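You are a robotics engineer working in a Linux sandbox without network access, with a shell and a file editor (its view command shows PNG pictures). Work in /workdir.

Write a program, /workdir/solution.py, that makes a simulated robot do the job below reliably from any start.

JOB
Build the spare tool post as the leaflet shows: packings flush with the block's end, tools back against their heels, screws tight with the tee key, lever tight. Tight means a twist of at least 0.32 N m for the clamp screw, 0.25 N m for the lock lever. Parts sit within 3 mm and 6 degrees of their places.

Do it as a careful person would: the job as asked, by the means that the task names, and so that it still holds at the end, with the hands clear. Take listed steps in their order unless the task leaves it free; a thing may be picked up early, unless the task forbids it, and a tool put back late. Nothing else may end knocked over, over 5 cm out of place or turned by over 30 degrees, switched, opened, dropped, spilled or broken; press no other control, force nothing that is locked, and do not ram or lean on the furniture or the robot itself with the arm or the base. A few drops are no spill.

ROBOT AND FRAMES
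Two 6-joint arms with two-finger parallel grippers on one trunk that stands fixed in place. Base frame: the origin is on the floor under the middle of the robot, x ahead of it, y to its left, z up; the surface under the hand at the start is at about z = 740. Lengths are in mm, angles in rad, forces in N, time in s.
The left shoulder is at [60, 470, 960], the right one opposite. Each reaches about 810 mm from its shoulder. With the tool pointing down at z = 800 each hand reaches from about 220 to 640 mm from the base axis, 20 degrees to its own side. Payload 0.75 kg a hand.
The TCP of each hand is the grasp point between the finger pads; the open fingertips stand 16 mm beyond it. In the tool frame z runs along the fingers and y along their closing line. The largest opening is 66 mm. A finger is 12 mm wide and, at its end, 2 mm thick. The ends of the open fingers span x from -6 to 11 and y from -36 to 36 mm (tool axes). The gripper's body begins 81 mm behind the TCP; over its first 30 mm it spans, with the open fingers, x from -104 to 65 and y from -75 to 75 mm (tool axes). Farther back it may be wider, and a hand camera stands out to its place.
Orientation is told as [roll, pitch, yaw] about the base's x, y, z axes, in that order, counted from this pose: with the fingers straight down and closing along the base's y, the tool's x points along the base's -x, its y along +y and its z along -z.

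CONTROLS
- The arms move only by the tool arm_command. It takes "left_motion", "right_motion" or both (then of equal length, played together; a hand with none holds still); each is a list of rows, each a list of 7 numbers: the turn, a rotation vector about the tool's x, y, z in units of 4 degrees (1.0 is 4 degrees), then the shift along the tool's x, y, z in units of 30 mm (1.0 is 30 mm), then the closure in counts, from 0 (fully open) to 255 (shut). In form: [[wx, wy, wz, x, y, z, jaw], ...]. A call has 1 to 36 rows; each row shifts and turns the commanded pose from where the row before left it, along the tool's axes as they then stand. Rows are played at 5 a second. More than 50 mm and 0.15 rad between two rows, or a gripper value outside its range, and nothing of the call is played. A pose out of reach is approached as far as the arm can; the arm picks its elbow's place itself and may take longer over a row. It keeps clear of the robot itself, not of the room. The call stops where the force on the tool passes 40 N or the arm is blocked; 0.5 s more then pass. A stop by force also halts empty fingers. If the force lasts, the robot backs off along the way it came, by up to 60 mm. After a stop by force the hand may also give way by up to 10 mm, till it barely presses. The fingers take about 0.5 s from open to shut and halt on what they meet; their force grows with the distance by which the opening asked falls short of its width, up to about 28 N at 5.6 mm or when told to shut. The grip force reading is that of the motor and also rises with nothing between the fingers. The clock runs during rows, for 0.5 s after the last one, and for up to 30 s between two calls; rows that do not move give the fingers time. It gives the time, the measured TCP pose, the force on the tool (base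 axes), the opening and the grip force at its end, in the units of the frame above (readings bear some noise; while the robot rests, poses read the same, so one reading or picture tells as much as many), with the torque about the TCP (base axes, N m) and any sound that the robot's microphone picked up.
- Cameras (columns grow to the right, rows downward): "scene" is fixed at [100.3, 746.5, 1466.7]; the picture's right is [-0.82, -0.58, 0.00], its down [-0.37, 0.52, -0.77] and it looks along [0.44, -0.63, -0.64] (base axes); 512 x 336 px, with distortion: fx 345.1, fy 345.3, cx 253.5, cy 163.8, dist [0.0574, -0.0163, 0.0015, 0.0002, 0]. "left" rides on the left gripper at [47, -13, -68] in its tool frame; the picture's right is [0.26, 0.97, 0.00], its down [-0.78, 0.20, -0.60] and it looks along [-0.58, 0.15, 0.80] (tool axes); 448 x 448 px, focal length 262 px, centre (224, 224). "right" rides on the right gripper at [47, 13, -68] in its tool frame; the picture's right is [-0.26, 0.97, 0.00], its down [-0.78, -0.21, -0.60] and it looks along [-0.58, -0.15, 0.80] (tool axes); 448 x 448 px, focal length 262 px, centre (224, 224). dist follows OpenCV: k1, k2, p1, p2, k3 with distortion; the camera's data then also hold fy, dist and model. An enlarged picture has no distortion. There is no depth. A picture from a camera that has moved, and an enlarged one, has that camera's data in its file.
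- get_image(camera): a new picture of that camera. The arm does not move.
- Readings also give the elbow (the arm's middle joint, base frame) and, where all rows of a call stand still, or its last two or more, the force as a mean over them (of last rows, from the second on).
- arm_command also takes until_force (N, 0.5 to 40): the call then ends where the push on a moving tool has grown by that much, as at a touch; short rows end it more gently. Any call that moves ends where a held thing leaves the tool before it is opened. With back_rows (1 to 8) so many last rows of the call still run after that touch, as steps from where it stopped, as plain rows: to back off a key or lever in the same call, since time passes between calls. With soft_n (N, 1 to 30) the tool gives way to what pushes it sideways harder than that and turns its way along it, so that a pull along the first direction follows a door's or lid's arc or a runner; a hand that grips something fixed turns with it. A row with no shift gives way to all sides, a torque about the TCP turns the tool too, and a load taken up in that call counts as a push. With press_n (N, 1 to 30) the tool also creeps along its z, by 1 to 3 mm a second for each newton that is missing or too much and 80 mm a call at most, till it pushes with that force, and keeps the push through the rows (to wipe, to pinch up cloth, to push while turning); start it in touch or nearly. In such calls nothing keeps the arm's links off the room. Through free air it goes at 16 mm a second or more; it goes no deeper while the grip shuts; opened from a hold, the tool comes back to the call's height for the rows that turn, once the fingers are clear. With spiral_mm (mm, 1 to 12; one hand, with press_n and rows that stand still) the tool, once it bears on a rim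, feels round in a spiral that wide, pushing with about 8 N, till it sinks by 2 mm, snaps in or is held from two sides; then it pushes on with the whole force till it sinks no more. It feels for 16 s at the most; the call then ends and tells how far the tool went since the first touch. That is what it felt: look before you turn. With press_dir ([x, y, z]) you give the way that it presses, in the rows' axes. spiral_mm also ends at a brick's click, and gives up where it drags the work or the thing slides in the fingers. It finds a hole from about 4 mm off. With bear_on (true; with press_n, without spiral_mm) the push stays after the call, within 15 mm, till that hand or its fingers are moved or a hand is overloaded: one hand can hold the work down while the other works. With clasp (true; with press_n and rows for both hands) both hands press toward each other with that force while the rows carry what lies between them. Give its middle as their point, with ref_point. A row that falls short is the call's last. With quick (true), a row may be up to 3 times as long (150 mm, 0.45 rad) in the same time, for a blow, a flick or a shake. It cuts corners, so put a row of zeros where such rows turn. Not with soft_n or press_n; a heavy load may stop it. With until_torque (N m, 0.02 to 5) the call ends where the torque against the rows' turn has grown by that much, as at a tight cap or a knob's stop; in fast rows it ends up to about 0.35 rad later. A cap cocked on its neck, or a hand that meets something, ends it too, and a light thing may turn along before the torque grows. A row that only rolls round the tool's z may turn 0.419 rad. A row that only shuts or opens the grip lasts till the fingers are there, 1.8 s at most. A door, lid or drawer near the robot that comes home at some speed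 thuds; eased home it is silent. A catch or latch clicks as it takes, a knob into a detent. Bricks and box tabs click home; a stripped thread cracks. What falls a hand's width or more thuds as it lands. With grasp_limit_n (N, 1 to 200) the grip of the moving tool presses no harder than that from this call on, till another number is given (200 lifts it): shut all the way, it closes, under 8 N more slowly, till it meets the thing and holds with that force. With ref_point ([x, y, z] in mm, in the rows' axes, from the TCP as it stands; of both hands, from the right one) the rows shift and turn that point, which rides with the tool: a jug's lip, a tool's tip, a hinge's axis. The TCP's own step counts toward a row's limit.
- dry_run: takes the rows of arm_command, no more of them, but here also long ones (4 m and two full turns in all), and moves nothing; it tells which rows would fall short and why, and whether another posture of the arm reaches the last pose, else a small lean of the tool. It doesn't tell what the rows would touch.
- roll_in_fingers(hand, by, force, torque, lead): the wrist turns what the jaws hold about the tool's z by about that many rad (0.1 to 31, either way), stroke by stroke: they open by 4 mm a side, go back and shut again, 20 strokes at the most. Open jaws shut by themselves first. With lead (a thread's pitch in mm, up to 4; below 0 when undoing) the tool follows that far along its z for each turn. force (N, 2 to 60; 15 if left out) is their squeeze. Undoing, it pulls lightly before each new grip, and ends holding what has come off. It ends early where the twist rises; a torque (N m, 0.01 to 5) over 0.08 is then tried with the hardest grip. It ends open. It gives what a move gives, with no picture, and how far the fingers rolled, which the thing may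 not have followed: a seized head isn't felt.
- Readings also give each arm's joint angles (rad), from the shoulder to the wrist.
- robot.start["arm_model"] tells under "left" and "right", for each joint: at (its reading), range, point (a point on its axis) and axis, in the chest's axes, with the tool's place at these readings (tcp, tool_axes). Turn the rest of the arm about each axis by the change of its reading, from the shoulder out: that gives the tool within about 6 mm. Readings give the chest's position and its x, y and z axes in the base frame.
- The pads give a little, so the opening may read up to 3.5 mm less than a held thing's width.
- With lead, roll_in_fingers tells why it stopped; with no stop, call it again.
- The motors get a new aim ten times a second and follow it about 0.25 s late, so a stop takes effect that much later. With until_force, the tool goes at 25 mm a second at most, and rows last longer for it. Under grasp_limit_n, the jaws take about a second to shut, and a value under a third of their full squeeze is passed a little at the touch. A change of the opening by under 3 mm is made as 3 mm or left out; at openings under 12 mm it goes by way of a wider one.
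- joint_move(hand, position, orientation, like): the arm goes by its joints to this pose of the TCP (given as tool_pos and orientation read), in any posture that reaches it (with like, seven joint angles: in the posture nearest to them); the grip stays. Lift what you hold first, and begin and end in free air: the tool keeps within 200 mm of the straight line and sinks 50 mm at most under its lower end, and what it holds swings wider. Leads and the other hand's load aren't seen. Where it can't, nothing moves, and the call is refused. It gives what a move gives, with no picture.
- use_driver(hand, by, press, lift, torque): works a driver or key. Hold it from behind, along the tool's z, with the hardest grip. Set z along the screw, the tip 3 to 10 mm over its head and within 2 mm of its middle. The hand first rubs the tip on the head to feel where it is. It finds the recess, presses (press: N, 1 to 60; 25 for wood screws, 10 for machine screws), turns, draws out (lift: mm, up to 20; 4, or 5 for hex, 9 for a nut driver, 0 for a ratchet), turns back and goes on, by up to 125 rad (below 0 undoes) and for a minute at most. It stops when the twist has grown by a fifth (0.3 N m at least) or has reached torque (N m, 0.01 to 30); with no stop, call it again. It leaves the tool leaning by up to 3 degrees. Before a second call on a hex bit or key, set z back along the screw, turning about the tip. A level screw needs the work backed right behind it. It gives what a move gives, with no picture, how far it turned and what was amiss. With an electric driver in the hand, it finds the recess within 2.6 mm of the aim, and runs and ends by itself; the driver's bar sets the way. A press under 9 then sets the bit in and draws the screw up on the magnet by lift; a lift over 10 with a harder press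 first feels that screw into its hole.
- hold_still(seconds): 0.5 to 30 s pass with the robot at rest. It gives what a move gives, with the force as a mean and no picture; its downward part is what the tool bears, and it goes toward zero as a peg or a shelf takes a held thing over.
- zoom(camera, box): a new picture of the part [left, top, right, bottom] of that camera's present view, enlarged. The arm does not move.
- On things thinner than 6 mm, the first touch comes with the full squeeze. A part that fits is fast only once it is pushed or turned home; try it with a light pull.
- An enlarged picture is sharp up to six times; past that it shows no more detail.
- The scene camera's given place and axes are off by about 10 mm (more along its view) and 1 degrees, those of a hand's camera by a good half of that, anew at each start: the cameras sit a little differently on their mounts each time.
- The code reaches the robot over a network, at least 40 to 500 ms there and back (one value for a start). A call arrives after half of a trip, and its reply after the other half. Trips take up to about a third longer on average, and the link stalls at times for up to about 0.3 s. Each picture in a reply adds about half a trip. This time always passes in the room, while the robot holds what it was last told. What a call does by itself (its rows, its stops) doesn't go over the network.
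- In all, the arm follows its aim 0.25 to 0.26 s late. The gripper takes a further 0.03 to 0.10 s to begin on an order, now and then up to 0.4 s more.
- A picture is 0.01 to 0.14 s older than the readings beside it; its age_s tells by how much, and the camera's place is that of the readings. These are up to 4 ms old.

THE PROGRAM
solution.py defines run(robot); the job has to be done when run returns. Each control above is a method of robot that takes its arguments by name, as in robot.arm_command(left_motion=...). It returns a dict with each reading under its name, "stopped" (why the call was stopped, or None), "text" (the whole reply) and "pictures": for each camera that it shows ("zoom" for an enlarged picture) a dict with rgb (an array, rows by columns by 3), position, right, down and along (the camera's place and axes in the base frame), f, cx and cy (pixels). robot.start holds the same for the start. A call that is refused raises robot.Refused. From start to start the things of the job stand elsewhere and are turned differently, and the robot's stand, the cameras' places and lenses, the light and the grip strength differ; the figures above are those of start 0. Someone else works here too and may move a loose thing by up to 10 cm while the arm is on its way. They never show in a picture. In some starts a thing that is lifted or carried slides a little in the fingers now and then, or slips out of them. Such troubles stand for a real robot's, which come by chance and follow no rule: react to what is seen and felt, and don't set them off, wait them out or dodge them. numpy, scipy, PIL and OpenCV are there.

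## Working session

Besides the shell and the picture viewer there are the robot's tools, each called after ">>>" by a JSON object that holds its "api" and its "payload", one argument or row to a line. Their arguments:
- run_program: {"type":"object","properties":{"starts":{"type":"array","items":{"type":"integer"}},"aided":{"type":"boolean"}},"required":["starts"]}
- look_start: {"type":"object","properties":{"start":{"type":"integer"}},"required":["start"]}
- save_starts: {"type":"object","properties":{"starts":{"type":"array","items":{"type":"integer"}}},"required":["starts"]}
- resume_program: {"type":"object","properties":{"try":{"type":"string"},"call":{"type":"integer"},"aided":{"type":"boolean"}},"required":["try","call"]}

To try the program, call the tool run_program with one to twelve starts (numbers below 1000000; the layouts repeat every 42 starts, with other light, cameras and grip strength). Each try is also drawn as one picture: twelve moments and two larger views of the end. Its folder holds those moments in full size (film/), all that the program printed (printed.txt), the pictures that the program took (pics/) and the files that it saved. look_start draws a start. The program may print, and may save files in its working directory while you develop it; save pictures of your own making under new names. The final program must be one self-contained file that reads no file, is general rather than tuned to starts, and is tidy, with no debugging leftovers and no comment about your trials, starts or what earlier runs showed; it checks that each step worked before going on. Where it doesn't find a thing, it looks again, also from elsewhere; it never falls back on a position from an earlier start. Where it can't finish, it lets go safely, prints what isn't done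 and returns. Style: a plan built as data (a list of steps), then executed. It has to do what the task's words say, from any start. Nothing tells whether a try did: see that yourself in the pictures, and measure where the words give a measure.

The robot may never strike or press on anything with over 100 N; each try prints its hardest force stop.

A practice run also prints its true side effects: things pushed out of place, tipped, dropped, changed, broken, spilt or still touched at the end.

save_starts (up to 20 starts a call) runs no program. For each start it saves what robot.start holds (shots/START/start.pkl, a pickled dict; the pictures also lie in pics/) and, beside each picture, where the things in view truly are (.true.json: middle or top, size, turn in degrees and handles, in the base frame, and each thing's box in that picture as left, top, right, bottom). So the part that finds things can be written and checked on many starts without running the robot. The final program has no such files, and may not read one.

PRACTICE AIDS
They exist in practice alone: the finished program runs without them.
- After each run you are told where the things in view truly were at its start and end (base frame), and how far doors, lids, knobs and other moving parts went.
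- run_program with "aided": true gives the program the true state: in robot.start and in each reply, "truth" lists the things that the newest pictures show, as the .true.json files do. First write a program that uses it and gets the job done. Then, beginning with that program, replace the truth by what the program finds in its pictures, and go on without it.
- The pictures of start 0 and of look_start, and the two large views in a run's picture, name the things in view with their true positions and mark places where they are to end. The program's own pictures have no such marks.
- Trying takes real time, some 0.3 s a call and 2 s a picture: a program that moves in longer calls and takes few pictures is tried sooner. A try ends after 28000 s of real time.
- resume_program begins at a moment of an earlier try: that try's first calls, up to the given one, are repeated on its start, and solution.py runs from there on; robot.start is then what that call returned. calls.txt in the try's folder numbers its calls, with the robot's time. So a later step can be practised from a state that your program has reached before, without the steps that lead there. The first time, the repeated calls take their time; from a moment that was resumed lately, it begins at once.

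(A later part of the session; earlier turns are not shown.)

```bash
cd /workdir && cat src/7_grasp.py src/3_parts.py src/dev.py
```

```text
# ---------------------------------------------------------------- grasps, and how to get a thing from here to there

def flipped(poses, height):
    return poses + [T @ at(z=height) @ rx(np.pi) for T in poses]


SYMMETRIES = {'sleeve': flipped(turns(24), 48), 'ring': flipped(turns(1), 8), 'collar': flipped(turns(24), 28),
              'washer': flipped(turns(24), 5), 'screw': turns(36), 'key': turns(2), 'block': turns(2)}

# Where a kind of thing may be pinched: the pose of the pinch (closing along its y), its width, and its cost.
PINCHES = {
    'sleeve': [(at(z=34), 18, 0)],
    'ring': [(T @ at(z=z), 54, z - 5) for T in turns(24)[:12] for z in (5, 7)],
    'block': [(at(z=36), 56, 0.3), (rz(QUARTER) @ at(z=32), 52, 0)],
    'packing': [(at(-35, 0, z), 12, 0) for z in (7, 10)] + [(at(x, 0, z), 12, z - 3) for x in (0, 33) for z in (3, 4, 5, 5.5, 6)]
               + [(at(-35.5, 0, 12.5) @ rz(QUARTER), 7, 2)],
    'tool': [(at(x, 0, z), 12, abs(x) / 60) for x, z in ((-40, 9), (-40, 10.5), (0, 7), (30, 7))],
    'screw': [(at(z=26), 13, 0)],
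    'collar': [(at(z=19), 24, 0)],
    'washer': [(at(z=z), 28, z - 2.5) for z in (2.5, 3.5, 4.5)],
    'lever': [(T @ at(z=z), 30, 0) for T in turns(24)[:12] for z in (8, 19)]
             + [(HANDLE @ at(40) @ rx(k * np.pi / 12), 8.8, 40 + abs(np.sin(k * np.pi / 12)) * 8) for k in range(12)],
    'key': [(at(z=98), 14, 0)] + [(T @ at(z=z), 6, 0) for T in turns(6)[:3] for z in (20, 50)],
}
DEPTHS = {'key': 7, 'lever': 3}
RESTS = {'lever': (0, 1, 2), 'packing': (0, 1, 2), 'washer': [1]}
SPARE, WIDE, LOOK = 10.0, 42.0, 45.0
LIFT, MOMENT = (at(z=22), at(z=45)), 3500


@functools.lru_cache(None)
def grasps(kind):
    """Tool poses in the thing's frame, with their widths and costs."""
    skin, found = SHAPES[kind].skin[0], []
    for (pinch, width, cost), flip, k in itertools.product(PINCHES[kind], turns(2), range(48)):
        G = pinch @ flip @ ry(k * np.pi / 24) @ at(z=DEPTHS.get(kind, 2)) @ at(*-TIP)
        gaps = (gripper_shape(width + 2).distance(apply(inv(G @ at(z=-back)), skin[::2])).min() for back in (0, 20))
        if G[2, 2] < (0.85 if kind in ('lever', 'packing', 'screw') else 0.2) and all(gap > 0 for gap in gaps):
            found.append((G, width, cost))
    return [np.array(column) for column in zip(*found)]


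def strain(arm, way):
    """How awkward a run of tool poses is for an arm, which is least exact when stretched; infinite if it cannot."""
    way = np.array(way)
    T = way.reshape(-1, 4, 4)
    leeway, q = arm.leeway(T), inverse(arm.side, T)
    cost = np.where((leeway > 0.03) & (T[:, 2, 2] < -0.3), (0.3 / (abs(leeway) + 0.1)) ** 2 + (1.3 / q[:, 2]) ** 4, np.inf)
    swing = np.ptp(q.reshape(*way.shape[:-2], 6), axis=0).max(-1)
    return np.where(swing < 2.8, cost.reshape(way.shape[:-2]).max(0), np.inf)


def skewed(tools, skew):
    """Tool poses turned about the vertical through their tips.  A light thing that is pinched so turns to fit."""
    turned = rz(skew) @ tools @ at(*TIP)
    turned[..., 3] = (tools @ at(*TIP))[..., 3]
    return turned @ at(*-TIP)


def opening_for(width, skew=0.0):
    return np.minimum(OPEN, width / np.cos(skew) + SPARE + 16 * abs(np.tan(skew)))


class Stance:
    """All the ways to hold a thing at one pose and through the motions in way: costs by arm, symmetry and grasp."""

    def __init__(self, cell, thing, T, way=LIFT, symmetries=None, skew=0.0, riders=()):
        self.cell, self.thing, self.way, self.skew, self.riders = cell, thing, way, skew, riders
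        G, self.widths, costs = grasps(thing.kind)
        self.places = T @ np.array(symmetries or SYMMETRIES.get(thing.kind, turns(1)))
        self.tools, self.openings = skewed(self.places[:, None] @ G, skew), opening_for(self.widths, skew)
        lowest = (self.tools[..., 2, :3] @ gripper_shape(0).corners.T).min(2) + self.tools[..., 2, 3]
        lowest -= abs(self.tools[..., 2, 1]) * self.openings / 2
        above = lowest - min(TABLE, apply(T, thing.shape.corners)[:, 2].min()) > 0.7
        self.costs = np.full((2, *above.shape), np.inf)
        for cost, arm in zip(self.costs, cell.arms):
            tools = self.tools[above]
            moved = [tools, tools @ at(z=-LOOK)] + [motion @ tools for motion in way]
            cost[above] = strain(arm, moved) + (costs + 0 * above)[above] / 2
            cost += 25 * (way is LIFT and WEIGHTS.get(thing.kind, 0) * length((T[:3, 3] - shoulder(arm.side))[:2]) > MOMENT)
        self.checked = set()

    def check(self, a, g):
        """Charges the best way with this arm and grasp for its closeness to other things, if that is not done yet."""
        s = self.costs[a, :, g].argmin()
        if (a, s, g) in self.checked:
            return True
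        self.checked.add((a, s, g))
        T, points = self.tools[s, g], self.cell.obstacles(self.thing, *self.riders)
        loose = self.openings[g]
        poses = [(loose, T @ at(z=-back)) for back in (0, 15, 30)] + [(max(loose, WIDE), T @ at(z=-LOOK))]
        poses += [(self.widths[g], motion @ T) for motion in self.way]
        free = min(room(gripper_shape(round(opening)), U, points, floor=False) for opening, U in poses)
        self.costs[a, s, g] += 6 / (free + 0.5) if free > 0.8 else np.inf
        return False

    def verified(self):
        """The checked cost of each arm and grasp."""
        for a, g in np.argwhere(self.costs.min(1) < np.inf):
            while self.costs[a, :, g].min() < np.inf and not self.check(a, g):
                pass
        return self.costs.min(1)

    def choice(self, a, g):
        return self.places[self.costs[a, :, g].argmin()]

    def is_possible(self, extra=0.0):
        """Checks the cheapest ways, with these extra costs, until one stands."""
        while (total := self.costs.min(1) + extra).min() < np.inf:
            if self.check(*np.unravel_index(total.argmin(), total.shape)):
                return True
        return False

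    def best(self, extra=0.0):
        """The cheapest arm and grasp."""
        if not self.is_possible(extra):
            raise Unreachable(f'no hand can get at the {self.thing.kind}')
        return np.unravel_index((self.costs.min(1) + extra).argmin(), self.costs[:, 0].shape)


def free_spots(cell, thing):
    """Places on the table with room for a thing: one that suits each arm, and three that both reach."""
    corners = apply(LIES[thing.kind][0], thing.shape.corners)
    free = KDTree(cell.obstacles(thing)[:, :2]).query(cell.table[:, :2])[0] - length(corners[:, :2]).max()
    reach, spots = np.array([length(cell.table - shoulder(side)) for side in SIDES]), []
    for cost in (*abs(reach - 420), *[reach.max(0)] * 3):
        taken = np.any([length(cell.table - spot) < 100 for spot in spots], 0)
        spots.append(cell.table[(cost + 5 * np.maximum(60 - free, 0) + 500 * taken + 2000 * (free < 12)).argmin()])
    return spots


def resting_poses(cell, thing):
    """Poses at which a thing may be set down."""
    lies = [LIES[thing.kind][k] for k in RESTS.get(thing.kind, [0])]
    return [at(*spot) @ T @ lie for spot in free_spots(cell, thing) for lie in lies
            for T in turns(1 if is_round(thing.kind) and lean(lie) < 0.1 else 12)]


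def cheapest_chain(start, goals, stops, limit):
    """The first leg of the cheapest way to a goal, by up to two stops: arm, grasp and the stance to reach."""
    stances = goals + stops
    best = np.array([stance.costs.min(1) for stance in stances])
    while True:
        to_go = [np.where(np.arange(len(stances)) < len(goals), 0, np.inf)]
        for _ in range(2):
            holding = (best + to_go[-1][:, None, None]).min(0)
            to_go.append(np.where(to_go[0] == 0, 0, (best + holding).min((1, 2)) + 8))
        here, chain = start, []
        for remaining in to_go[::-1]:
            sums = here.costs.min(1) + best + remaining[:, None, None]
            if sums.min() > limit:
                return None
            k, a, g = np.unravel_index(sums.argmin(), sums.shape)
            chain.append((here, stances[k], a, g))
            here = stances[k]
            if k < len(goals):
                break
        if all([stance.check(a, g) for *ends, a, g in chain for stance in ends]):
            _, end, a, g = chain[0]
            return a, g, end
        for _, stance, *_ in chain:
            best[stances.index(stance)] = stance.costs.min(1)


def plan_transfer(cell, thing, goals):
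    """How to begin taking a thing to one of the goals: its stance, the arm, the grasp and the stance to reach."""
    start = Stance(cell, thing, thing.pose)
    if leg := cheapest_chain(start, goals, [], 12):
        return start, *leg
    stops = [Stance(cell, thing, T) for T in resting_poses(cell, thing)]
    for skew in (0, 14, -14, 28, -28, 42, -42, 56, -56, 70, -70):
        start = Stance(cell, thing, thing.pose, skew=skew * DEG) if skew else start
        if leg := cheapest_chain(start, goals, stops, 45):
            return start, *leg
    raise Trouble(f'there is no way to take the {thing.kind} to its place')

# ---------------------------------------------------------------- the things of the job

STUD_TOP = 96.7
SLIDE_HEIGHT = 53.6
PIN = np.array([-19.0, 0, 0])
PACKING_PLACES = [rz(turn) @ at(-13, 21.3, 9.7) for turn in (0, np.pi)]
ON_PACKING = at(16, 0, 5)
HANDLE = at(10, 0, 21.5) @ ry(-19 * DEG)
SCREW_HOLES = [np.array([x, y, 42.0]) for x in (-14.1, 14.1) for y in (21.3, -21.3)]


def slide_shape():
    s = Shape().box((-36, -108, -25), (36, 42, 0)).box((-29, -116.3, -46.1), (29, 47.4, -25))
    s.box((-62.2, -130.4, -SLIDE_HEIGHT), (62.2, 62.2, -46.1))
    s.rod((0, 0, 0), (0, 0, STUD_TOP - 0.8), 4.76, rims=[0]).rim((0, 0, STUD_TOP), 4)
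    s.rod(PIN, PIN + 14 * Z, 3, rims=[0]).rim(PIN + 15 * Z, 2.3)
    s.rod((0, -118.8, -13), (0, -130.8, -13), 17).rod((0, -130.8, -13), (0, -140, -13), 24.4)
    for x, y in itertools.product((-50.3, 50.3), (50.4, -118.8)):
        s.rod((x, y, -46.1), (x, y, -40.6), 6.2)
    return s.hull(list(itertools.product((-22, 22), (-140, -166), (-35, 9))))


def block_shape():
    s = Shape().box((-26, -28, 0), (26, 28, 9.7)).box((-26, -28, 31.3), (26, 28, 42))
    s.box((-26, -14.5, 9.7), (26, 14.5, 31.3), edges='xz').rim((0, 0, 42), 10.3)
    for hole in SCREW_HOLES:
        s.rim(hole, 4.7)
    return s


def tool_shape():
    s = Shape().box((-48, -6, 0), (-17.5, 6, 12), 'green').box((-17.5, -6, 0), (35.4, 6, 12), edges='x')
    s.line((35.4, 6, 12), (48, 5.8, 12), (35.4, -3, 12))
    return s.hull([(35.4, y, z) for y in (-4, 6) for z in (0, 12)] + [(48, 5.8, 12)])


def lever_shape():
    s = Shape().rod((0, 0, 0), (0, 0, 27.6), 15).rim((0, 0, 18.2), 15).rim((0, 0, 0), 6.5)
    s.hull(np.concatenate([15 * circle(16) + 27.6 * Z, 10.5 * circle(16) + 30.9 * Z])).rim(30.9 * Z, 10.5)
    return s.rod(*apply(HANDLE, [0 * X, 60 * X]), 4.4, rims=[])


def key_shape():
    s, hexagon = Shape().rounded_box((-36, -7, 89.5), (36, 7, 106), 3.2, 'red'), 3.46 * circle(6)
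    for corner in hexagon:
        s.line(corner, corner + 89.5 * Z)
    return s.line(*hexagon, hexagon[0]).hull(np.concatenate([hexagon, hexagon + 89.5 * Z]))


def screw_block_shape():
    s = Shape().box((-85, -22, 0), (85, 22, 22), 'wood')
    for x in (-66, -22, 22, 66):
        s.rim((x, 0, 22), 4.5)
    return s


SHAPES = {
    'slide': slide_shape(),
    'sleeve': Shape().rod((0, 0, 0), (0, 0, 48), 9, 'bronze').rim(48 * Z, 6.24),
    'ring': Shape().rod((0, 0, 0), (0, 0, 8), 27).rim(8 * Z, 10.3).rim(PIN + 8 * Z, 4.9),
    'block': block_shape(),
    'packing': Shape().box((-39, -6, 0), (39, 6, 5), 'brass').box((-39, -6, 5), (-32, 6, 17), 'brass'),
    'tool': tool_shape(),
    'screw': Shape().rod(22 * Z, 30 * Z, 6.5, 'dark').rod((0, 0, 0), 22 * Z, 3.7, 'dark', [0]).rim(30 * Z, 3.5),
    'collar': Shape().rod((0, 0, 0), (0, 0, 28), 12).rim(28 * Z, 6.4),
    'washer': Shape().rod((0, 0, 0), (0, 0, 5), 14, 'brass').rim(5 * Z, 6.4),
    'lever': lever_shape(),
    'key': key_shape(),
    'key block': Shape().box((-32, -32, 0), (32, 32, 34), 'wood').rim(34 * Z, 4.5),
    'peg': Shape().box((-22, -22, 0), (22, 22, 11.7), 'wood').rod(11.7 * Z, 20 * Z, 8, 'wood', rims=[]),
    'screw block': screw_block_shape(),
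    'rest': (Shape().box((-42, -22, 0), (42, -12.4, 14)).box((-42, 12.4, 0), (42, 22, 14))
             .box((-42, -12.4, 0), (42, 12.4, 5.4))),
    'leaflet': (Shape().box((-96, -210, 0), (96, 210, 3))
                .hull([(x + d, y, z) for x, z in ((-96, 0), (-10, 265)) for y in (-210, 210) for d in (0, 8)])),
}
PIN_HOLE = Shape().rim(PIN + 8 * Z, 4.9)


def resting(kind, turn, raised=0.0):
    """A way to lie on the table, with the shape's middle over the origin."""
    corners = apply(turn, SHAPES[kind].corners)
    return at(*-apply(turn, SHAPES[kind].middle)[:2], raised - corners[:, 2].min()) @ turn


UPRIGHT, QUARTER = np.eye(4), np.pi / 2
LIES = {kind: [resting(kind, *way) for way in ways] for kind, ways in {
    'leaflet': [[UPRIGHT]], 'screw block': [[UPRIGHT]], 'key block': [[UPRIGHT]], 'peg': [[UPRIGHT]],
    'block': [[UPRIGHT]], 'rest': [[UPRIGHT]], 'ring': [[UPRIGHT]],
    'key': [[UPRIGHT, 6], [rx(QUARTER + 2 * DEG)]],
    'tool': [[UPRIGHT]],
    'lever': [[ry(9 * DEG) @ rx(QUARTER)], [ry(9 * DEG) @ rx(-QUARTER)], [UPRIGHT]],
    'packing': [[UPRIGHT], [rx(QUARTER)], [rx(-QUARTER)], [UPRIGHT, 7], [ry(0.3)], [ry(-0.3)]],
    'sleeve': [[UPRIGHT], [ry(QUARTER)]],
    'collar': [[UPRIGHT], [ry(QUARTER)]],
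    'washer': [[UPRIGHT, 20], [UPRIGHT]],
    'screw': [[ry(83 * DEG)], [UPRIGHT, 6]],
}.items()}
COUNTS = {'packing': 2, 'tool': 2, 'screw': 4}
WEIGHTS = {'block': 5.7, 'lever': 1.7, 'ring': 1.2, 'tool': 1.0}


# ---------------------------------------------------------------- the gripper, in its tool frame

TIP = np.array([2.9, 0, 16.0])
FINGER = [[(8, 0, 16), (-2.1, 0, 16), (7.5, 2.2, 16), (-2.1, 2.2, 16),
           (17, 4.9, -30), (-18.5, 4.5, -30), (17, 21.8, -30), (-18.5, 21.8, -30)],
          [(17, 4.9, -30), (-18.5, 4.5, -30), (17, 21.8, -30), (-18.5, 21.8, -30)]
          + list(itertools.product((29, -25), (6, 24), (-45, -55)))
          + list(itertools.product((17, -22), (6, 26), [-81]))]
FINGER_EDGES = [[(16.53, 4.95, -30), (7.98, 0, 16), (-2.11, 0, 16), (-23.67, 5.88, -45)],
                [(7.51, 2.18, 16), (16.96, 21.79, -30)],
                [(8.27, 4.95, -35), (1.26, 1.98, -1.43), (-13.58, 5.88, -45)]]
BODY = [((-28, -75, -116), (28, 75, -81)), ((-30, -30, -215), (30, 30, -116)),
        ((-104, -28, -175), (-28, 28, -98)), ((28, -27, -92), (66, 27, -62))]
HAND_BALLS = np.array([(-45, 0, -135, 75), (0, 45, -100, 45), (0, -45, -100, 45), (40, 0, -77, 40),
                       (0, 0, -50, 55), (0, 0, -5, 40)])
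OPEN = 66.0


def both_fingers(corners, opening):
    return [(np.array(corners) + opening / 2 * Y) * [1, side, 1] for side in (-1, 1)]


@functools.lru_cache(None)
def finger_shape(opening):
    s = Shape()
    for piece in FINGER:
        for corners in both_fingers(piece, opening):
            s.hull(corners)
    return s


@functools.lru_cache(None)
def gripper_shape(opening):
    s = Shape()
    s.solids += finger_shape(opening).solids
    for low, high in BODY:
        s.box(low, high)
    return s


def finger_outline(opening):
    s = Shape()
    for edge in FINGER_EDGES:
        for corners in both_fingers(edge, opening):
            s.line(*corners)
    return s


def tool_axes(azimuth, tilt=0.0, roll=0.0):
    """The fingers point down, then tilt so that they point toward the azimuth; the camera is behind them."""
    return rz(azimuth) @ ry(np.pi - tilt) @ rz(roll)


import pickle,time,sys,os,traceback
np.set_printoptions(precision=2,suppress=True,linewidth=200)
class Dev: pass
D=Dev();D.views=[];D.tag='';D.calls=0;D.truth={};D.moves=[];D.t0=time.time();D.clock=0
class Spy:
    Refused=None
    def __init__(s,r): s.r=r;s.start=r.start;s.Refused=r.Refused
    def __getattr__(s,n):
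        f=getattr(s.r,n)
        def g(**k):
            D.calls+=1;r=f(**k);D.last=r;D.clock=r.get('clock',D.clock)
            if r.get('stopped'): say('   !!',n,r['stopped'])
            if 'sound' in r.get('text','').lower() or 'heard' in r.get('text','').lower(): say('   SOUND',[l for l in r['text'].split('\n') if 'sound' in l.lower() or 'heard' in l.lower()])
            return r
        return g
_view=Arm.view
def _v(self,*a,**k):
    v=_view(self,*a,**k);v.log=dict(png=cv2.imencode('.png',v.rgb)[1],f=v.f,c=v.centre+.5,camera=v.camera.copy(),tag=D.tag,call=D.calls,side=self.side,q=self.q.copy(),pose=self.pose,opening=self.opening,truth=D.last.get('truth'),fits=[],lens=self.lens.copy());D.views.append(v.log);return v
Arm.view=_v
_refine=refine
def kind_of(sh): return next((k for k,v in SHAPES.items() if v is sh),None)
def refine(shape,start,prior,views,*a,**k):
    f=_refine(shape,start,prior,views,*a,**k)
    for v in views:
        if hasattr(v,'log'): v.log['fits'].append((kind_of(shape),f.pose,f.score,f.points,start,v.camera.copy()))
    return f
def P(T): return f"[{T[0,3]:.1f} {T[1,3]:.1f} {T[2,3]:.1f} | "+' '.join(f'{a:.1f}' for a in Rotation.from_matrix(T[:3,:3]).as_euler('xyz',degrees=True))+']'
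def G(A,B): g=gap(A,B);return f"(rot {g[:3]/DEG} mm {g[3:]})"
D.out=None
def say(*a):
    if D.out is None: D.out=open('log.txt','w')
    print(f'{D.calls:4d} {D.clock:5.0f}s',*a,file=D.out,flush=True)
def dump():
    pickle.dump(D.views,open('log.pkl','wb'));pickle.dump(D.moves,open('moves.pkl','wb'));say('real',round(time.time()-D.t0),'cpu',round(time.process_time()))
def state_of(c):
    T=c.things;ix=lambda t:None if t is None else T.index(t)
    return dict(things=[dict(t.__dict__) for t in T],arms=[{**{k:v for k,v in a.__dict__.items() if k not in('robot','reply','held','twin')},'held':ix(a.held)} for a in c.arms],extra={k:v for k,v in c.__dict__.items() if k not in('robot','arms','slide','things','sightings','watch','fitted')},fitted={k:ix(v) for k,v in c.fitted.items()})
def keep(c,name):
    pickle.dump(dict(state_of(c),call=D.calls),open(f'state_{name}.pkl','wb'));say('== kept',name)
def restore(robot,s):
    c=Cell.__new__(Cell);c.robot=robot;c.things=[Thing(**t) for t in s['things']];c.slide=c.things[0];c.sightings=[];c.arms=[];c.__dict__.update(s['extra']);c.fitted={k:c.things[v] for k,v in s.get("fitted",{}).items()};c.__dict__.setdefault("sockets",{})
    for a in s['arms']:
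        A=Arm.__new__(Arm);A.jolted=False;A.way_out=None;A.__dict__.update(a);A.robot=robot;A.rows=[];A.held=None if a['held'] is None else c.things[a['held']];c.arms.append(A)
    c.arms[0].twin,c.arms[1].twin=c.arms[::-1]
    D.calls=s['call'];return c
def run(robot):
    robot=Spy(robot)
    try: experiment(robot)
    except Exception: say(traceback.format_exc())
    dump()

_follow=Arm.follow
def _f(self,path,*a,**k):
    q0=self.q.copy();lead=self.lead.copy();band=self.band.copy()
    try: _follow(self,path,*a,**k)
    finally: D.moves.append(dict(side=self.side,tag=D.tag,call=D.calls,q0=q0,path=np.array(path),q=self.q.copy(),lead=lead,band=band,cmd=inverse(self.side,self.command),W=np.r_[self.reply[self.side+'_ft_torque'],self.reply[self.side+'_contact_force']]))
Arm.follow=_f

def traced(name,info=None):
    f=globals()[name]
    def g(*a,**k):
        old=D.tag;D.tag=name
        try: r=f(*a,**k)
        finally: D.tag=old
        if info: say(' ',name,info(r,*a))
        return r
    globals()[name]=g
traced('take',lambda a,c,s,i,g:f"{s.thing.kind} {a.side} skew {s.skew/DEG:.0f} moved {G(s.thing.pose,s.choice(i,g))} opening {a.opening} of {a.width} tilt {180-lean(a.pose)/DEG:.0f} score {D.views[-1]['fits'][-1][2]:.2f}")
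traced('set_down',lambda r,c,a,T:P(T));traced('gauge',lambda r,c,a,t,*b:[[(f[0],round(f[2],2),f[3]) for f in v['fits']] for v in D.views[-2:]])
_insp=Cell.inspect
def _i(s,t):
    old=D.tag;D.tag='inspect';p=t.pose;r=_insp(s,t);D.tag=old;say('  inspect',t.kind,r,P(t.pose),G(t.pose,p));return r
Cell.inspect=_i
def resume(robot,run,name):
    s=pickle.load(open(f'/workdir/runs/{run}/state_{name}.pkl','rb'))
    old='fitted' in s['things'][0]
    if old: s['things'][0]['mounted']=s['things'][0].pop('fitted')
    c=restore(robot,s)
    if old:
        c.things+=[Thing(k,T) for k,T in pickle.load(open(f'/workdir/tmp/found{run.split("start")[1]}.pkl','rb'))]
        c.table=c.slide.pose[:3,3]+np.array([(x,y,-53.6) for x in range(-200,300,12) for y in range(-590,550,12)])
    for a in c.arms: a.reply=robot.start
    return c
def shots(c,arm,pt,r,tag):
    D.tag=tag
    return [c.view(a,pt+r*np.r_[np.eye(3),-np.eye(3)],1.0) for a in (arm,arm.twin)]
def tr(name,near,r=14):
    T=[t for v in D.views[-2:] for t in (v['truth'] or []) if name in t['name'] and length(np.subtract(t['centre'][:2],near[:2]))<r and t['centre'][2]>795]
    return (T[-1]['centre'],T[-1]['yaw'],T[-1]['tilt']) if T else None
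def FT(a): return a.reply[a.side+'_contact_force'],a.reply[a.side+'_ft_torque']
def ktr(near=None):
    T=[t for t in D.views[-1]['truth'] or [] if 'tee key' in t['name'] or ('clamp' in t['name'] and t['centre'][2]>800 and (near is None or length(np.subtract(t['centre'][:2],near[:2]))<8)) or 'slotted' in t['name']]
    return ' '.join(f"{t['name'][-5:]}{[int(v) for v in t['centre']]}y{t['yaw']:.0f}t{t['tilt']}" for t in T)
def parts():
    T=D.views[-1]['truth'] or [];b=[t for t in T if 'tool block' in t['name']]
    if not b: return None
    b=b[0];B=at(*b['centre'])@rz((wrap((b['yaw']-90)*DEG,np.pi)));row=[]
    for n in ('packing','lathe tool'):
        for t in sorted([t for t in T if n in t['name'] and 'rest' not in t['name'] and length(np.subtract(t['centre'],b['centre']))<45],key=lambda t:-t['centre'][1]):
            row.append(apply(inv(B),t['centre'])[:2].round(1).tolist())
    return b['yaw'],b['tilt'],row
```

```bash
cd /workdir && W=170 ./L 060_start10 | head -230
```

```text
/workdir/runs/060_start10
1044 2374s resync (rot [0.54 0.36 -0.29] mm [-0.83 0.55 -3.69]) 2374.5 [0.04 31.26 -12.74 1.55 13.66 -5.08]
1045 2375s resync (rot [-0.26 0.81 -0.1] mm [-0.46 0.26 -2.62]) 0.900000000000091 [5.42 26.29 -8.18 -1.87 8.19 3.17]
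1045 2375s ##### tighten screw 1
1045 2375s spans [114.59 95.]
1049 2384s inspect key True [544.7 -312.6 745.2 | 0.4 -0.1 72.8] (rot [0.22 0.27 0.08] mm [0.2 0.25 -0.43])
1063 2413s take key right skew 0 moved (rot [0.4 0.2 0.08] mm [1.15 0.71 0.78]) opening 4.6 of 6 tilt 69 score 0.69
1084 2469s (rot [-0.21 0.69 1.21] mm [-0.12 -2.94 7.57]) block[460, 29, 823]y87t0 screw[447, 51, 844]y147t0 e key[448, 49, 922]y-2t1
1091 2482s peck [0. 0. 0.] [0.4 0.67 3.65] (rot [0.04 0.01 -0.14] mm [-0.61 -0.18 -6.56])
1092 2484s wrench 6 [0.6, -0.2, 0.5] [0.23, -0.01, 0.15] 12.8
1093 2486s wrench 12 [-2.2, 2.1, -1.1] [0.32, 0.05, 0.33] 12.8
1094 2488s wrench 18 [0.4, -1.0, -0.7] [0.25, 0.01, 0.38] 12.9
1095 2489s wrench 24 [0.2, -1.0, 0.0] [0.3, -0.01, 0.49] 13.0
1096 2491s wrench 26 [-0.6, 0.9, 0.1] [-0.1, -0.01, 0.27] 13.0
1097 2493s wrench 32 [-0.2, -0.9, -0.2] [0.25, -0.04, 0.61] 13.3
1098 2494s wrench 34 [-0.6, 0.2, -0.3] [-0.01, 0.08, 0.48] 13.4
1099 2496s wrench 36 [0.3, -0.8, -0.5] [-0.05, -0.08, 0.49] 13.5
1100 2498s wrench 38 [-1.3, -0.9, -0.5] [-0.1, -0.12, 0.59] 13.8
1101 2499s wrench 40 [-2.2, 1.4, 0.1] [-0.17, -0.28, 0.58] 13.8
1102 2501s wrench 42 [-2.9, 2.1, 1.0] [-0.2, -0.07, 0.67] 13.9
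1103 2503s wrench 44 [-5.3, 4.6, 1.2] [-0.16, -0.04, 0.63] 13.9
1104 2504s wrench 46 [0.8, 0.5, 0.8] [0.29, 0.17, 0.81] 14.3
1105 2506s wrench 48 [1.3, -1.3, 0.8] [0.28, -0.03, 1.16] 14.8
1106 2510s ##### tighten screw 2
1106 2510s spans [114.59 95.]
1111 2522s (rot [-1.38 -1.07 -2.01] mm [2.34 -0.9 11.53]) block[460, 30, 823]y88t0 screw[445, 9, 844]y-64t0 e key[446, 9, 924]y-35t2
1115 2530s peck [0. 0. 0.] [-0.15 0.16 3.42] (rot [-0.53 -0.54 -0.07] mm [1.61 -2.81 -0.97])
1116 2534s peck [0. 0. 0.] [-0.15 0.16 3.42] (rot [-0.49 -0.23 -0.11] mm [0.72 -3.52 -0.53])
1119 2538s (rot [0.7 0.91 -0.52] mm [-3.26 -0.6 12.68]) block[460, 30, 823]y88t0 screw[445, 9, 844]y-64t0 e key[442, 7, 926]y-33t1
1126 2551s peck [1.2 0. 0.] [0.14 0.75 2.5] (rot [-0.33 -0.33 0.11] mm [1.12 -0.95 -5.07])
1127 2553s wrench 6 [-2.1, 3.5, -2.1] [-0.13, -0.12, -0.06] 12.8
1128 2555s wrench 12 [-2.6, 2.1, -2.3] [-0.05, -0.13, 0.01] 12.8
1129 2557s wrench 18 [0.5, -0.3, -0.5] [0.15, 0.02, -0.01] 12.8
1130 2558s wrench 24 [1.1, -1.6, -1.7] [-0.15, 0.03, 0.02] 12.8
1131 2560s wrench 30 [-2.0, 0.3, -2.1] [-0.15, -0.05, 0.08] 12.8
1132 2562s wrench 36 [0.8, -2.4, -0.4] [0.0, 0.01, 0.08] 12.8
1133 2564s wrench 42 [0.3, -1.8, 0.5] [-0.21, -0.1, 0.29] 12.9
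1134 2566s wrench 48 [-1.8, 0.4, 0.2] [-0.27, -0.24, 0.5] 13.0
1135 2567s wrench 50 [-4.7, 3.2, 1.1] [-0.25, -0.1, 0.4] 13.1
1136 2569s wrench 56 [-4.1, 4.6, 0.0] [0.0, 0.2, 0.57] 13.4
1137 2571s wrench 58 [-2.0, 3.0, 1.9] [0.06, 0.08, 0.59] 13.6
1138 2572s wrench 60 [1.3, 0.3, 3.0] [0.01, 0.29, 0.39] 13.8
1139 2574s wrench 62 [0.4, 1.9, 2.7] [0.02, 0.13, 0.56] 13.8
1140 2576s wrench 64 [0.4, 0.3, 2.7] [0.04, 0.24, 0.37] 13.9
1141 2577s wrench 66 [4.0, -1.4, 4.7] [0.28, 0.32, 0.4] 13.9
1142 2579s wrench 68 [-4.5, 3.9, -0.8] [-0.03, 0.02, 0.91] 14.2
1143 2583s ##### tighten screw 3
1143 2583s spans [114.59 95.]
1147 2593s (rot [-0.59 -0.64 3.21] mm [-0.5 -0.55 12.89]) block[460, 29, 823]y86t0 screw[476, 49, 844]y147t0 e key[474, 48, 925]y-1t1
1152 2603s peck [0. 0. 0.] [0.1 0.38 2.17] (rot [0.01 -0.42 -0.17] mm [1.13 -0.91 -4.87])
1153 2605s wrench 6 [-2.4, 3.2, -2.9] [-0.04, -0.06, -0.09] 12.8
1154 2607s wrench 12 [-2.3, 2.7, -1.9] [-0.08, 0.02, 0.02] 12.8
1155 2608s wrench 18 [-3.9, 5.3, -4.5] [-0.22, -0.23, 0.11] 12.9
1156 2610s wrench 24 [-0.5, -1.4, 0.1] [0.15, 0.07, 0.53] 13.0
1157 2612s wrench 26 [-2.0, 1.8, -1.5] [-0.09, 0.14, 0.43] 13.1
1158 2614s wrench 28 [-5.0, 6.5, -2.5] [-0.2, -0.24, 0.39] 13.3
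1159 2615s wrench 34 [-2.2, 2.9, -3.0] [-0.24, 0.03, 0.42] 13.5
1160 2617s wrench 36 [-0.7, -0.8, 0.6] [0.22, 0.01, 0.65] 13.6
1161 2619s wrench 38 [1.7, -1.0, 2.0] [-0.09, 0.2, 0.6] 13.8
1162 2620s wrench 40 [1.9, -1.6, 2.6] [-0.01, 0.11, 0.6] 13.8
1163 2622s wrench 42 [-2.2, 2.0, -0.5] [-0.12, -0.28, 0.84] 14.3
1164 2624s wrench 44 [-1.3, 0.7, 0.4] [-0.01, -0.16, 1.05] 14.8
1165 2627s ##### tighten screw 4
1165 2627s spans [114.59 95.]
1168 2631s (rot [0.08 -0.16 0.19] mm [0.33 1.83 8.87]) block[460, 29, 823]y86t0 e key[472, 8, 921]y-14t1
1175 2644s peck [0. 0. 0.] [-0.63 -0.72 2.62] (rot [0.07 -0.22 -0.17] mm [1.04 -0.24 -4.38])
1176 2646s wrench 6 [-1.4, 2.4, -1.7] [0.16, 0.08, 0.03] 12.8
1177 2647s wrench 12 [1.0, -2.1, 1.4] [0.36, 0.11, 0.3] 12.8
1178 2649s wrench 18 [1.2, -1.0, 1.0] [0.17, -0.01, 0.42] 12.9
1179 2651s wrench 20 [-0.3, 1.4, -1.4] [-0.16, 0.01, 0.33] 12.9
1180 2653s wrench 26 [3.0, -1.6, 0.8] [0.28, 0.44, 0.41] 13.1
1181 2654s wrench 28 [0.2, 0.0, 0.9] [-0.16, -0.12, 0.49] 13.2
1182 2656s wrench 30 [-3.3, 4.0, -0.3] [-0.2, -0.16, 0.55] 13.4
1183 2658s wrench 32 [2.2, -2.4, 2.1] [0.01, -0.05, 0.6] 13.5
1184 2659s wrench 34 [1.7, -2.0, 1.4] [-0.15, 0.03, 0.44] 13.6
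1185 2661s wrench 36 [-3.6, 4.7, -0.2] [-0.17, -0.19, 0.66] 13.6
1186 2662s wrench 38 [-0.4, 0.8, 2.1] [0.1, 0.33, 0.5] 13.8
1187 2664s wrench 40 [-1.1, 1.6, -2.8] [-0.02, -0.11, 0.73] 13.8
1188 2666s wrench 42 [2.0, -0.3, 3.9] [0.14, 0.38, 0.64] 14.3
1189 2668s wrench 44 [-1.3, -0.1, -0.7] [0.06, -0.28, 1.14] 14.8
1190 2672s ##### put the key back
1194 2681s inspect key block True [544.7 -313.1 739.6 | 0.1 -1.0 -107.9] (rot [-0.92 0.2 0.25] mm [0.12 -0.61 -0.3])
1205 2713s stand [543.9 -316.0 739.5 | 0.3 -0.7 -108.1] [544.2 -315.4 739.6 | 0.1 -1.0 -107.9] [468.0 -339.2 793.6 | -0.2 -0.6 72.0] block[460, 29, 823]y86t0 screw[447, 5
1209 2721s peck [0. 0. 0.] [-0.06 0.22 2.41] (rot [0.32 -0.09 -0.22] mm [0.43 0.96 -4.53])
1210 2724s down (rot [0.16 -0.04 -0.04] mm [0.66 0.67 -0.12])
1212 2728s ##### square the block
1216 2737s yaw -3.9987779469906855 (86.0, 0, [[-12.5, 21.2], [13.6, -22.1], [4.5, 21.4], [-2.5, -21.2]])
1232 2764s yaw -3.8535113510057433 (86.0, 0, [[-13.6, 22.1], [13.6, -22.1], [3.3, 24.3], [-2.5, -21.2]])
1243 2780s yaw -3.1806300653523834 (87.0, 0, [[-13.2, 23.3], [14.1, -21.3], [3.6, 27.2], [-2.9, -21.2]])
1256 2800s ##### put the collar on
1260 2811s inspect collar True [386.0 567.7 738.5 | -0.3 0.2 -0.0] (rot [-0.37 -0.09 -105.] mm [1.75 -0.29 -1.5])
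1268 2829s take collar left skew 0 moved (rot [-0.86 0.52 0.02] mm [0.01 0.22 -1.38]) opening 23.1 of 24 tilt 37 score 0.88
1279 2856s lined collar [0.15 0.32 -0.74] [-3.33 -2.3 -5.74] left [-2.04 -1.32 0.13]
1286 2865s lined collar [-0.85 0.07 -0.46] [-1.9 -1.42 -0.02] left [-1. 0.66 -1.49]
1287 2868s entry [0.38 0.48 0.74] [-0.2, -1.0, -2.8]
1291 2873s seated (rot [2.19 0.62 0.06] mm [-0.16 0.34 2.53]) [-5.7, 4.7, -1.2]
1295 2877s released (rot [-0.3 0.1 0.] mm [-0.18 0.42 1.3]) ([460.0, 30.0, 858.0], -139.0, 0)
1295 2877s ##### put the washer on
1300 2890s inspect washer True [565.0 -154.5 759.8 | 0.2 0.8 -0.1] (rot [0.21 0.85 -0.12] mm [0.15 0.54 -0.31])
1310 2917s take washer right skew 0 moved (rot [-1.8 0.84 0.37] mm [0.33 -1.03 -0.35]) opening 26.6 of 28 tilt 36 score 0.78
1321 2947s lined washer [-0.88 5.51 0.38] [-0.41 0.06 -7.41] left [0.44 0.43 -0.09]
1328 2956s lined washer [-1.05 -0.57 0.14] [1.28 0.69 0.62] left [-0.13 -1.13 0.94]
1329 2958s entry [-0.35 -0.48 -6.73] [-1.0, -2.7, 1.8]
1330 2962s entry [-1. -0.06 -6.15] [-7.4, -7.2, 0.8]
1331 2966s entry [-1.44 -0.01 -6.29] [-0.2, 2.4, 3.8]
1332 2970s entry [-4.84 -0.8 -6.4] [3.9, 5.4, 2.2]
1337 2975s lined washer [2.52 -1.48 -0.28] [-4.34 -0.54 4.85] left [0.02 0.38 0.37]
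1342 2986s lined washer [3.6 -1.38 0.21] [0.19 0.31 -1.15] left [0.16 -0.04 0.19]
1348 2993s lined washer [-0.33 1.99 0.25] [-1. 0.11 -0.75] left [-0.11 0.52 0.2]
1349 2995s entry [-1.6 -1.67 -9.65] [1.9, 1.1, 1.6]
1350 2999s entry [-2.97 0.36 -7.56] [-1.7, -1.8, 3.8]
1351 3003s entry [-0.81 1.75 -1.72] [-2.1, -2.3, -1.7]
1354 3004s seated (rot [-0.65 4.51 0.03] mm [0.17 0.84 0.85]) [0.9, 1.3, 3.0]
1358 3009s released (rot [-0.51 1.2 -0.03] mm [-0.03 0.34 0.57]) ([460.0, 30.0, 874.0], -90.0, 0)
1358 3009s ##### run the lever down
1363 3024s inspect lever True [682.4 -128.2 755.5 | -90.3 9.9 -101.8] (rot [0.9 0.13 -0.2] mm [0.37 -0.86 0.93])
1373 3056s take lever right skew 28 moved (rot [-0.23 -0.26 0.17] mm [0.59 -0.94 -1.61]) opening 29.1 of 30.0 tilt 46 score 0.66
1380 3079s set_down [390.0 -526.6 754.8 | -90.0 9.0 -0.0]
1384 3087s inspect lever True [391.3 -512.9 753.1 | -89.9 8.4 -1.8] (rot [0.13 -0.61 -1.79] mm [1.27 13.65 -1.69])
1393 3111s take lever right skew 0 moved (rot [-0.95 -0.83 -0.4] mm [0.33 -1.71 -0.45]) opening 29.5 of 30.0 tilt 24 score 0.62
1397 3122s over [-1.74 -0.17 -0.62] [2.53 2.13 -16.46]
1405 3134s over [-0.34 0.06 -0.49] [-0.25 -0.84 -1.69]
1410 3140s in (rot [-0.33 1.74 1.21] mm [-0.08 -0.93 -4.08])
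   TB put_on_lever,start_thread,glide,follow,trace Trouble: the right wrist would have to swing round
1422 3174s inspect lever True [393.5 -526.8 753.9 | -90.7 8.8 0.7] (rot [-0.77 0.4 1.27] mm [0.52 0.41 -1.11])
1431 3199s take lever right skew 0 moved (rot [-0.4 -1.26 -0.23] mm [0.53 -1.46 -1.23]) opening 29.4 of 30.0 tilt 25 score 0.60
1435 3211s over [-1.22 0.03 -0.13] [2.88 0.45 -19.55]
1443 3222s over [-1.08 -0.6 -0.68] [0.3 0.63 -1.45]
1455 3240s in (rot [-1.26 1.37 0.68] mm [-0.28 -0.77 -3.81])
   TB put_on_lever,start_thread,glide,follow,trace Trouble: the right wrist would have to swing round
1467 3275s inspect lever True [394.5 -524.9 753.7 | -90.8 8.4 1.2] (rot [-1. 0.23 1.49] mm [1.17 0.51 0.21])
1476 3300s take lever right skew 0 moved (rot [-0.43 -1.22 -0.11] mm [0.4 -1.63 -0.91]) opening 29.4 of 30.0 tilt 25 score 0.62
1480 3312s over [-2.32 0.69 -1.56] [1.97 -1.85 -22.44]
1488 3323s over [1.08 -0.7 -0.42] [-1.17 1.14 -0.11]
1498 3338s in (rot [-1.02 1.66 0.6] mm [-0.12 -0.81 -4.26])
   TB put_on_lever,start_thread,glide,follow,trace Trouble: the right wrist would have to swing round
1512 3377s inspect lever True [391.9 -526.7 752.2 | -90.6 8.0 1.4] (rot [-0.52 -0.39 1.6] mm [0.77 0.52 -1.59])
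1528 3413s take lever right skew 0 moved (rot [-0.62 -0.95 0.19] mm [0.48 -2.27 -0.03]) opening 29.4 of 30.0 tilt 25 score 0.62
1532 3424s over [-3.12 0.29 -1.04] [2.7 -0.84 -25.57]
1540 3436s over [-0.36 0.46 -0.55] [0.04 -0.2 -0.65]
1548 3447s in (rot [-1.17 0.42 -0.18] mm [0.22 -0.77 -4.65])
1553 3454s started (rot [-0.71 0.55 -23.34] mm [-0.11 -0.24 -4.55]) ([486.0, 24.0, 908.0], -104.0, 0)
1559 3488s crank 1800 [-0.58 -1.71 -0.77]
1560 3490s crank 1820 [0.98 -1.32 -1.42]
1561 3491s crank 1840 [0.74 -2.48 -0.91]
1562 3493s crank 1860 [-1.09 -1.02 -2.88]
1563 3494s crank 1880 [-0.71 -3.95 -2.56]
1564 3496s crank 1900 [-2.59 -4.13 -2.5]
1565 3498s crank 1920 [-1.82 -1.8 -4.69]
1566 3499s crank 1940 [-4.26 -1.99 -5.87]
1567 3501s crank 1960 [-3.59 -0.61 -6.14]
1568 3503s crank 1980 [-0.24 0.48 -3.42]
1569 3504s crank 2000 [-2.06 -0.89 -5.14]
1570 3506s crank 2020 [-0.82 -0.05 -6.33]
1571 3508s crank 2040 [0.35 -0.11 -5.7]
1572 3509s crank 2060 [0.45 -0.89 -2.79]
1573 3511s crank 2080 [1.76 0.24 -2.13]
1574 3512s crank 2100 [2.38 -1.3 -1.85]
1575 3514s crank 2120 [0.74 -2.5 -1.07]
1576 3516s crank 2140 [-0.89 -1.06 -2.42]
1577 3517s crank 2160 [1.39 -1.96 -0.66]
1578 3519s crank 2180 [1.68 -1.08 -0.96]
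1579 3521s crank 2200 [0.75 -3.64 -1.9]
1583 3528s cranked [0.2 -0.4 83.5 | 0.1 0.9 -14.7] ([486.0, 24.0, 899.0], -104.0, 0)
1583 3528s ##### tighten the lever
1594 3552s pull 8 0.11 (rot [-0.62 0.13 0.64] mm [-0.11 1.08 0.52]) [-1.8, 1.9, -0.2] [-0.07, 0.0, 0.06] 9.7
1595 3554s pull 16 0.24 (rot [-0.74 0.8 1.23] mm [-0.22 0.6 0.82]) [1.7, -2.5, -0.3] [0.14, 0.26, 0.3] 9.7
1596 3556s pull 24 0.48 (rot [-0.78 0.73 1.94] mm [2.24 3.43 0.29]) [0.6, 2.2, -1.0] [-0.2, 0.08, 0.39] 10.8
1597 3557s pull 28 0.53 (rot [-0.49 0.94 2.22] mm [3.55 4.68 -0.7]) [-0.4, 5.2, -1.2] [-0.23, -0.07, 0.35] 10.9
1598 3559s pull 32 0.49 (rot [-0.53 0.79 2.77] mm [4.91 6.01 -1.05]) [4.2, -0.2, -1.4] [0.08, 0.4, 0.4] 11.4
1599 3561s pull 36 0.54 (rot [-0.5 0.89 2.6] mm [5.66 6.5 -1.]) [3.5, 0.4, -4.2] [-0.02, 0.22, 0.44] 11.8
1600 3563s pull 40 0.55 (rot [-0.59 0.93 2.82] mm [6.6 7.02 -1.2]) [0.2, 2.1, -3.3] [-0.17, 0.03, 0.47] 12.1
1601 3565s pull 44 0.74 (rot [-0.65 1.02 3.28] mm [7.56 7.49 -1.35]) [3.1, 1.8, -4.3] [-0.14, 0.09, 0.6] 12.7
1602 3566s pull 48 0.65 (rot [-0.47 0.58 3.44] mm [9.44 8.71 -1.55]) [5.0, 2.4, 0.4] [0.06, 0.44, 0.44] 13.5
1603 3568s pull 52 0.71 (rot [-0.51 1.06 3.85] mm [10.59 9.85 -1.28]) [8.1, -1.9, -2.3] [-0.11, 0.27, 0.55] 14.3
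1604 3570s pull 56 0.66 (rot [-0.51 0.99 4.13] mm [12.29 11.02 -1.38]) [12.9, -4.2, -1.9] [0.07, 0.4, 0.44] 15.3
1605 3572s pull 60 0.59 (rot [-0.39 0.89 4.53] mm [13.93 11.68 -1.53]) [17.7, -8.7, -0.3] [0.15, 0.49, 0.37] 16.2
1606 3574s pull 64 0.9 (rot [-0.43 0.66 5.18] mm [15.52 12.31 -1.39]) [15.7, -8.7, -2.0] [0.1, 0.29, 0.72] 17.2
   TB tighten_lever,check_hold Slip: the lever is not in the fingers
   TB tighten_lever,close_on,check_hold Slip: the lever is not in the fingers
   TB tighten_lever,close_on,check_hold Slip: the lever is not in the fingers
   TB tighten_lever,close_on,check_hold Slip: the lever is not in the fingers
1651 3666s real 3722 cpu 85
```

```bash
cd /workdir && ls runs/060_start10 runs/060_start10/film | head -60; cat runs/060_start10/printed.txt | tail -20; cat src/1_math.py | head -70; cat tmp/s.py | head -50
```

```text
runs/060_start10:
calls.txt
film
film.png
log.pkl
log.txt
moves.pkl
pics
printed.txt
solution.py
state_20.pkl
state_21.pkl
state_22.pkl
state_23.pkl
state_24.pkl
state_25.pkl
state_26.pkl
state_27.pkl
state_28.pkl

runs/060_start10/film:
00_0s.png
01_82s.png
02_150s.png
03_374s.png
04_574s.png
05_975s.png
06_1212s.png
07_1659s.png
08_2048s.png
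09_2800s.png
10_3269s.png
11_3666s.png
the right wrist would have to swing round
the right wrist would have to swing round
the right wrist would have to swing round
the lever is not in the fingers
the lever is not in the fingers
the lever is not in the fingers
the lever is not in the fingers
Not done: tighten the lever; take the hands away
"""Builds the spare tool post as its leaflet shows.

The hand cameras find every thing by fitting a model of its edges to the pictures.  The bolted
slide serves as the gauge that the arms are calibrated on.  Poses are 4 x 4 matrices in the base
frame, lengths are in mm and angles in rad.
"""
import contextlib
import functools
import itertools
from dataclasses import dataclass, field

import cv2
import numpy as np
from scipy.optimize import least_squares
from scipy.spatial import ConvexHull, KDTree
from scipy.spatial.transform import Rotation

DEG = np.pi / 180
TABLE = 740.0
X, Y, Z = np.eye(3)


class Trouble(Exception):
    """A step did not go as planned."""


class Stop(Trouble):
    """An arm met a force or a torque that ended its move."""


class Unreachable(Trouble):
    """No hand can get at a thing."""


class Missing(Trouble):
    """A thing is not seen where it should be."""


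class Slip(Trouble):
    """The fingers lost what they held."""


# ---------------------------------------------------------------- rigid motions

def at(x=0.0, y=0.0, z=0.0):
    return np.array([[1, 0, 0, x], [0, 1, 0, y], [0, 0, 1, z], [0, 0, 0, 1.0]])


def rx(a):
    c, s = np.cos(a), np.sin(a)
    return np.array([[1, 0, 0, 0], [0, c, -s, 0], [0, s, c, 0], [0, 0, 0, 1]])


def ry(a):
    c, s = np.cos(a), np.sin(a)
    return np.array([[c, 0, s, 0], [0, 1, 0, 0], [-s, 0, c, 0], [0, 0, 0, 1]])


def rz(a):
    c, s = np.cos(a), np.sin(a)
    return np.array([[c, -s, 0, 0], [s, c, 0, 0], [0, 0, 1, 0], [0, 0, 0, 1]])


def pose(axes, place=(0, 0, 0)):
    T = at(*place)
    T[:3, :3] = axes[:3, :3]
    return T


def twist(step):
# usage: s.py run tag|calls... : montage of views with their last fits per kind
exec(open('/workdir/tmp/g.py').read())
import os
run=sys.argv[1];L=load(run if 'start' in run else run+'*');sel=[]
for a in sys.argv[2:]:
    if a.isdigit(): sel+=[l for l in L if l['call']==int(a)]
    elif '-' in a and a[0].isdigit(): x,y=map(int,a.split('-'));sel+=[l for l in L if x<=l['call']<=y]
    else: sel+=[l for l in L if l['tag']==a]
ims=[];sc=float(os.environ.get('S',1))
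for l in sel:
    last={}
    for f in l['fits']: last[f[0]]=f
    v=mk(l);items=[(SHAPES[k],v.camera@inv(f[5])@f[1]) for k,f in last.items() if k]
    ims.append(draw(v,[] if os.environ.get('N') else items,sc,float(os.environ.get('GM',.7))))
mont(ims,min(len(ims),int(os.environ.get('C',3))),'tmp/m.png',[f"{l['call']} {l['side']} {l['tag']}" for l in sel])
```

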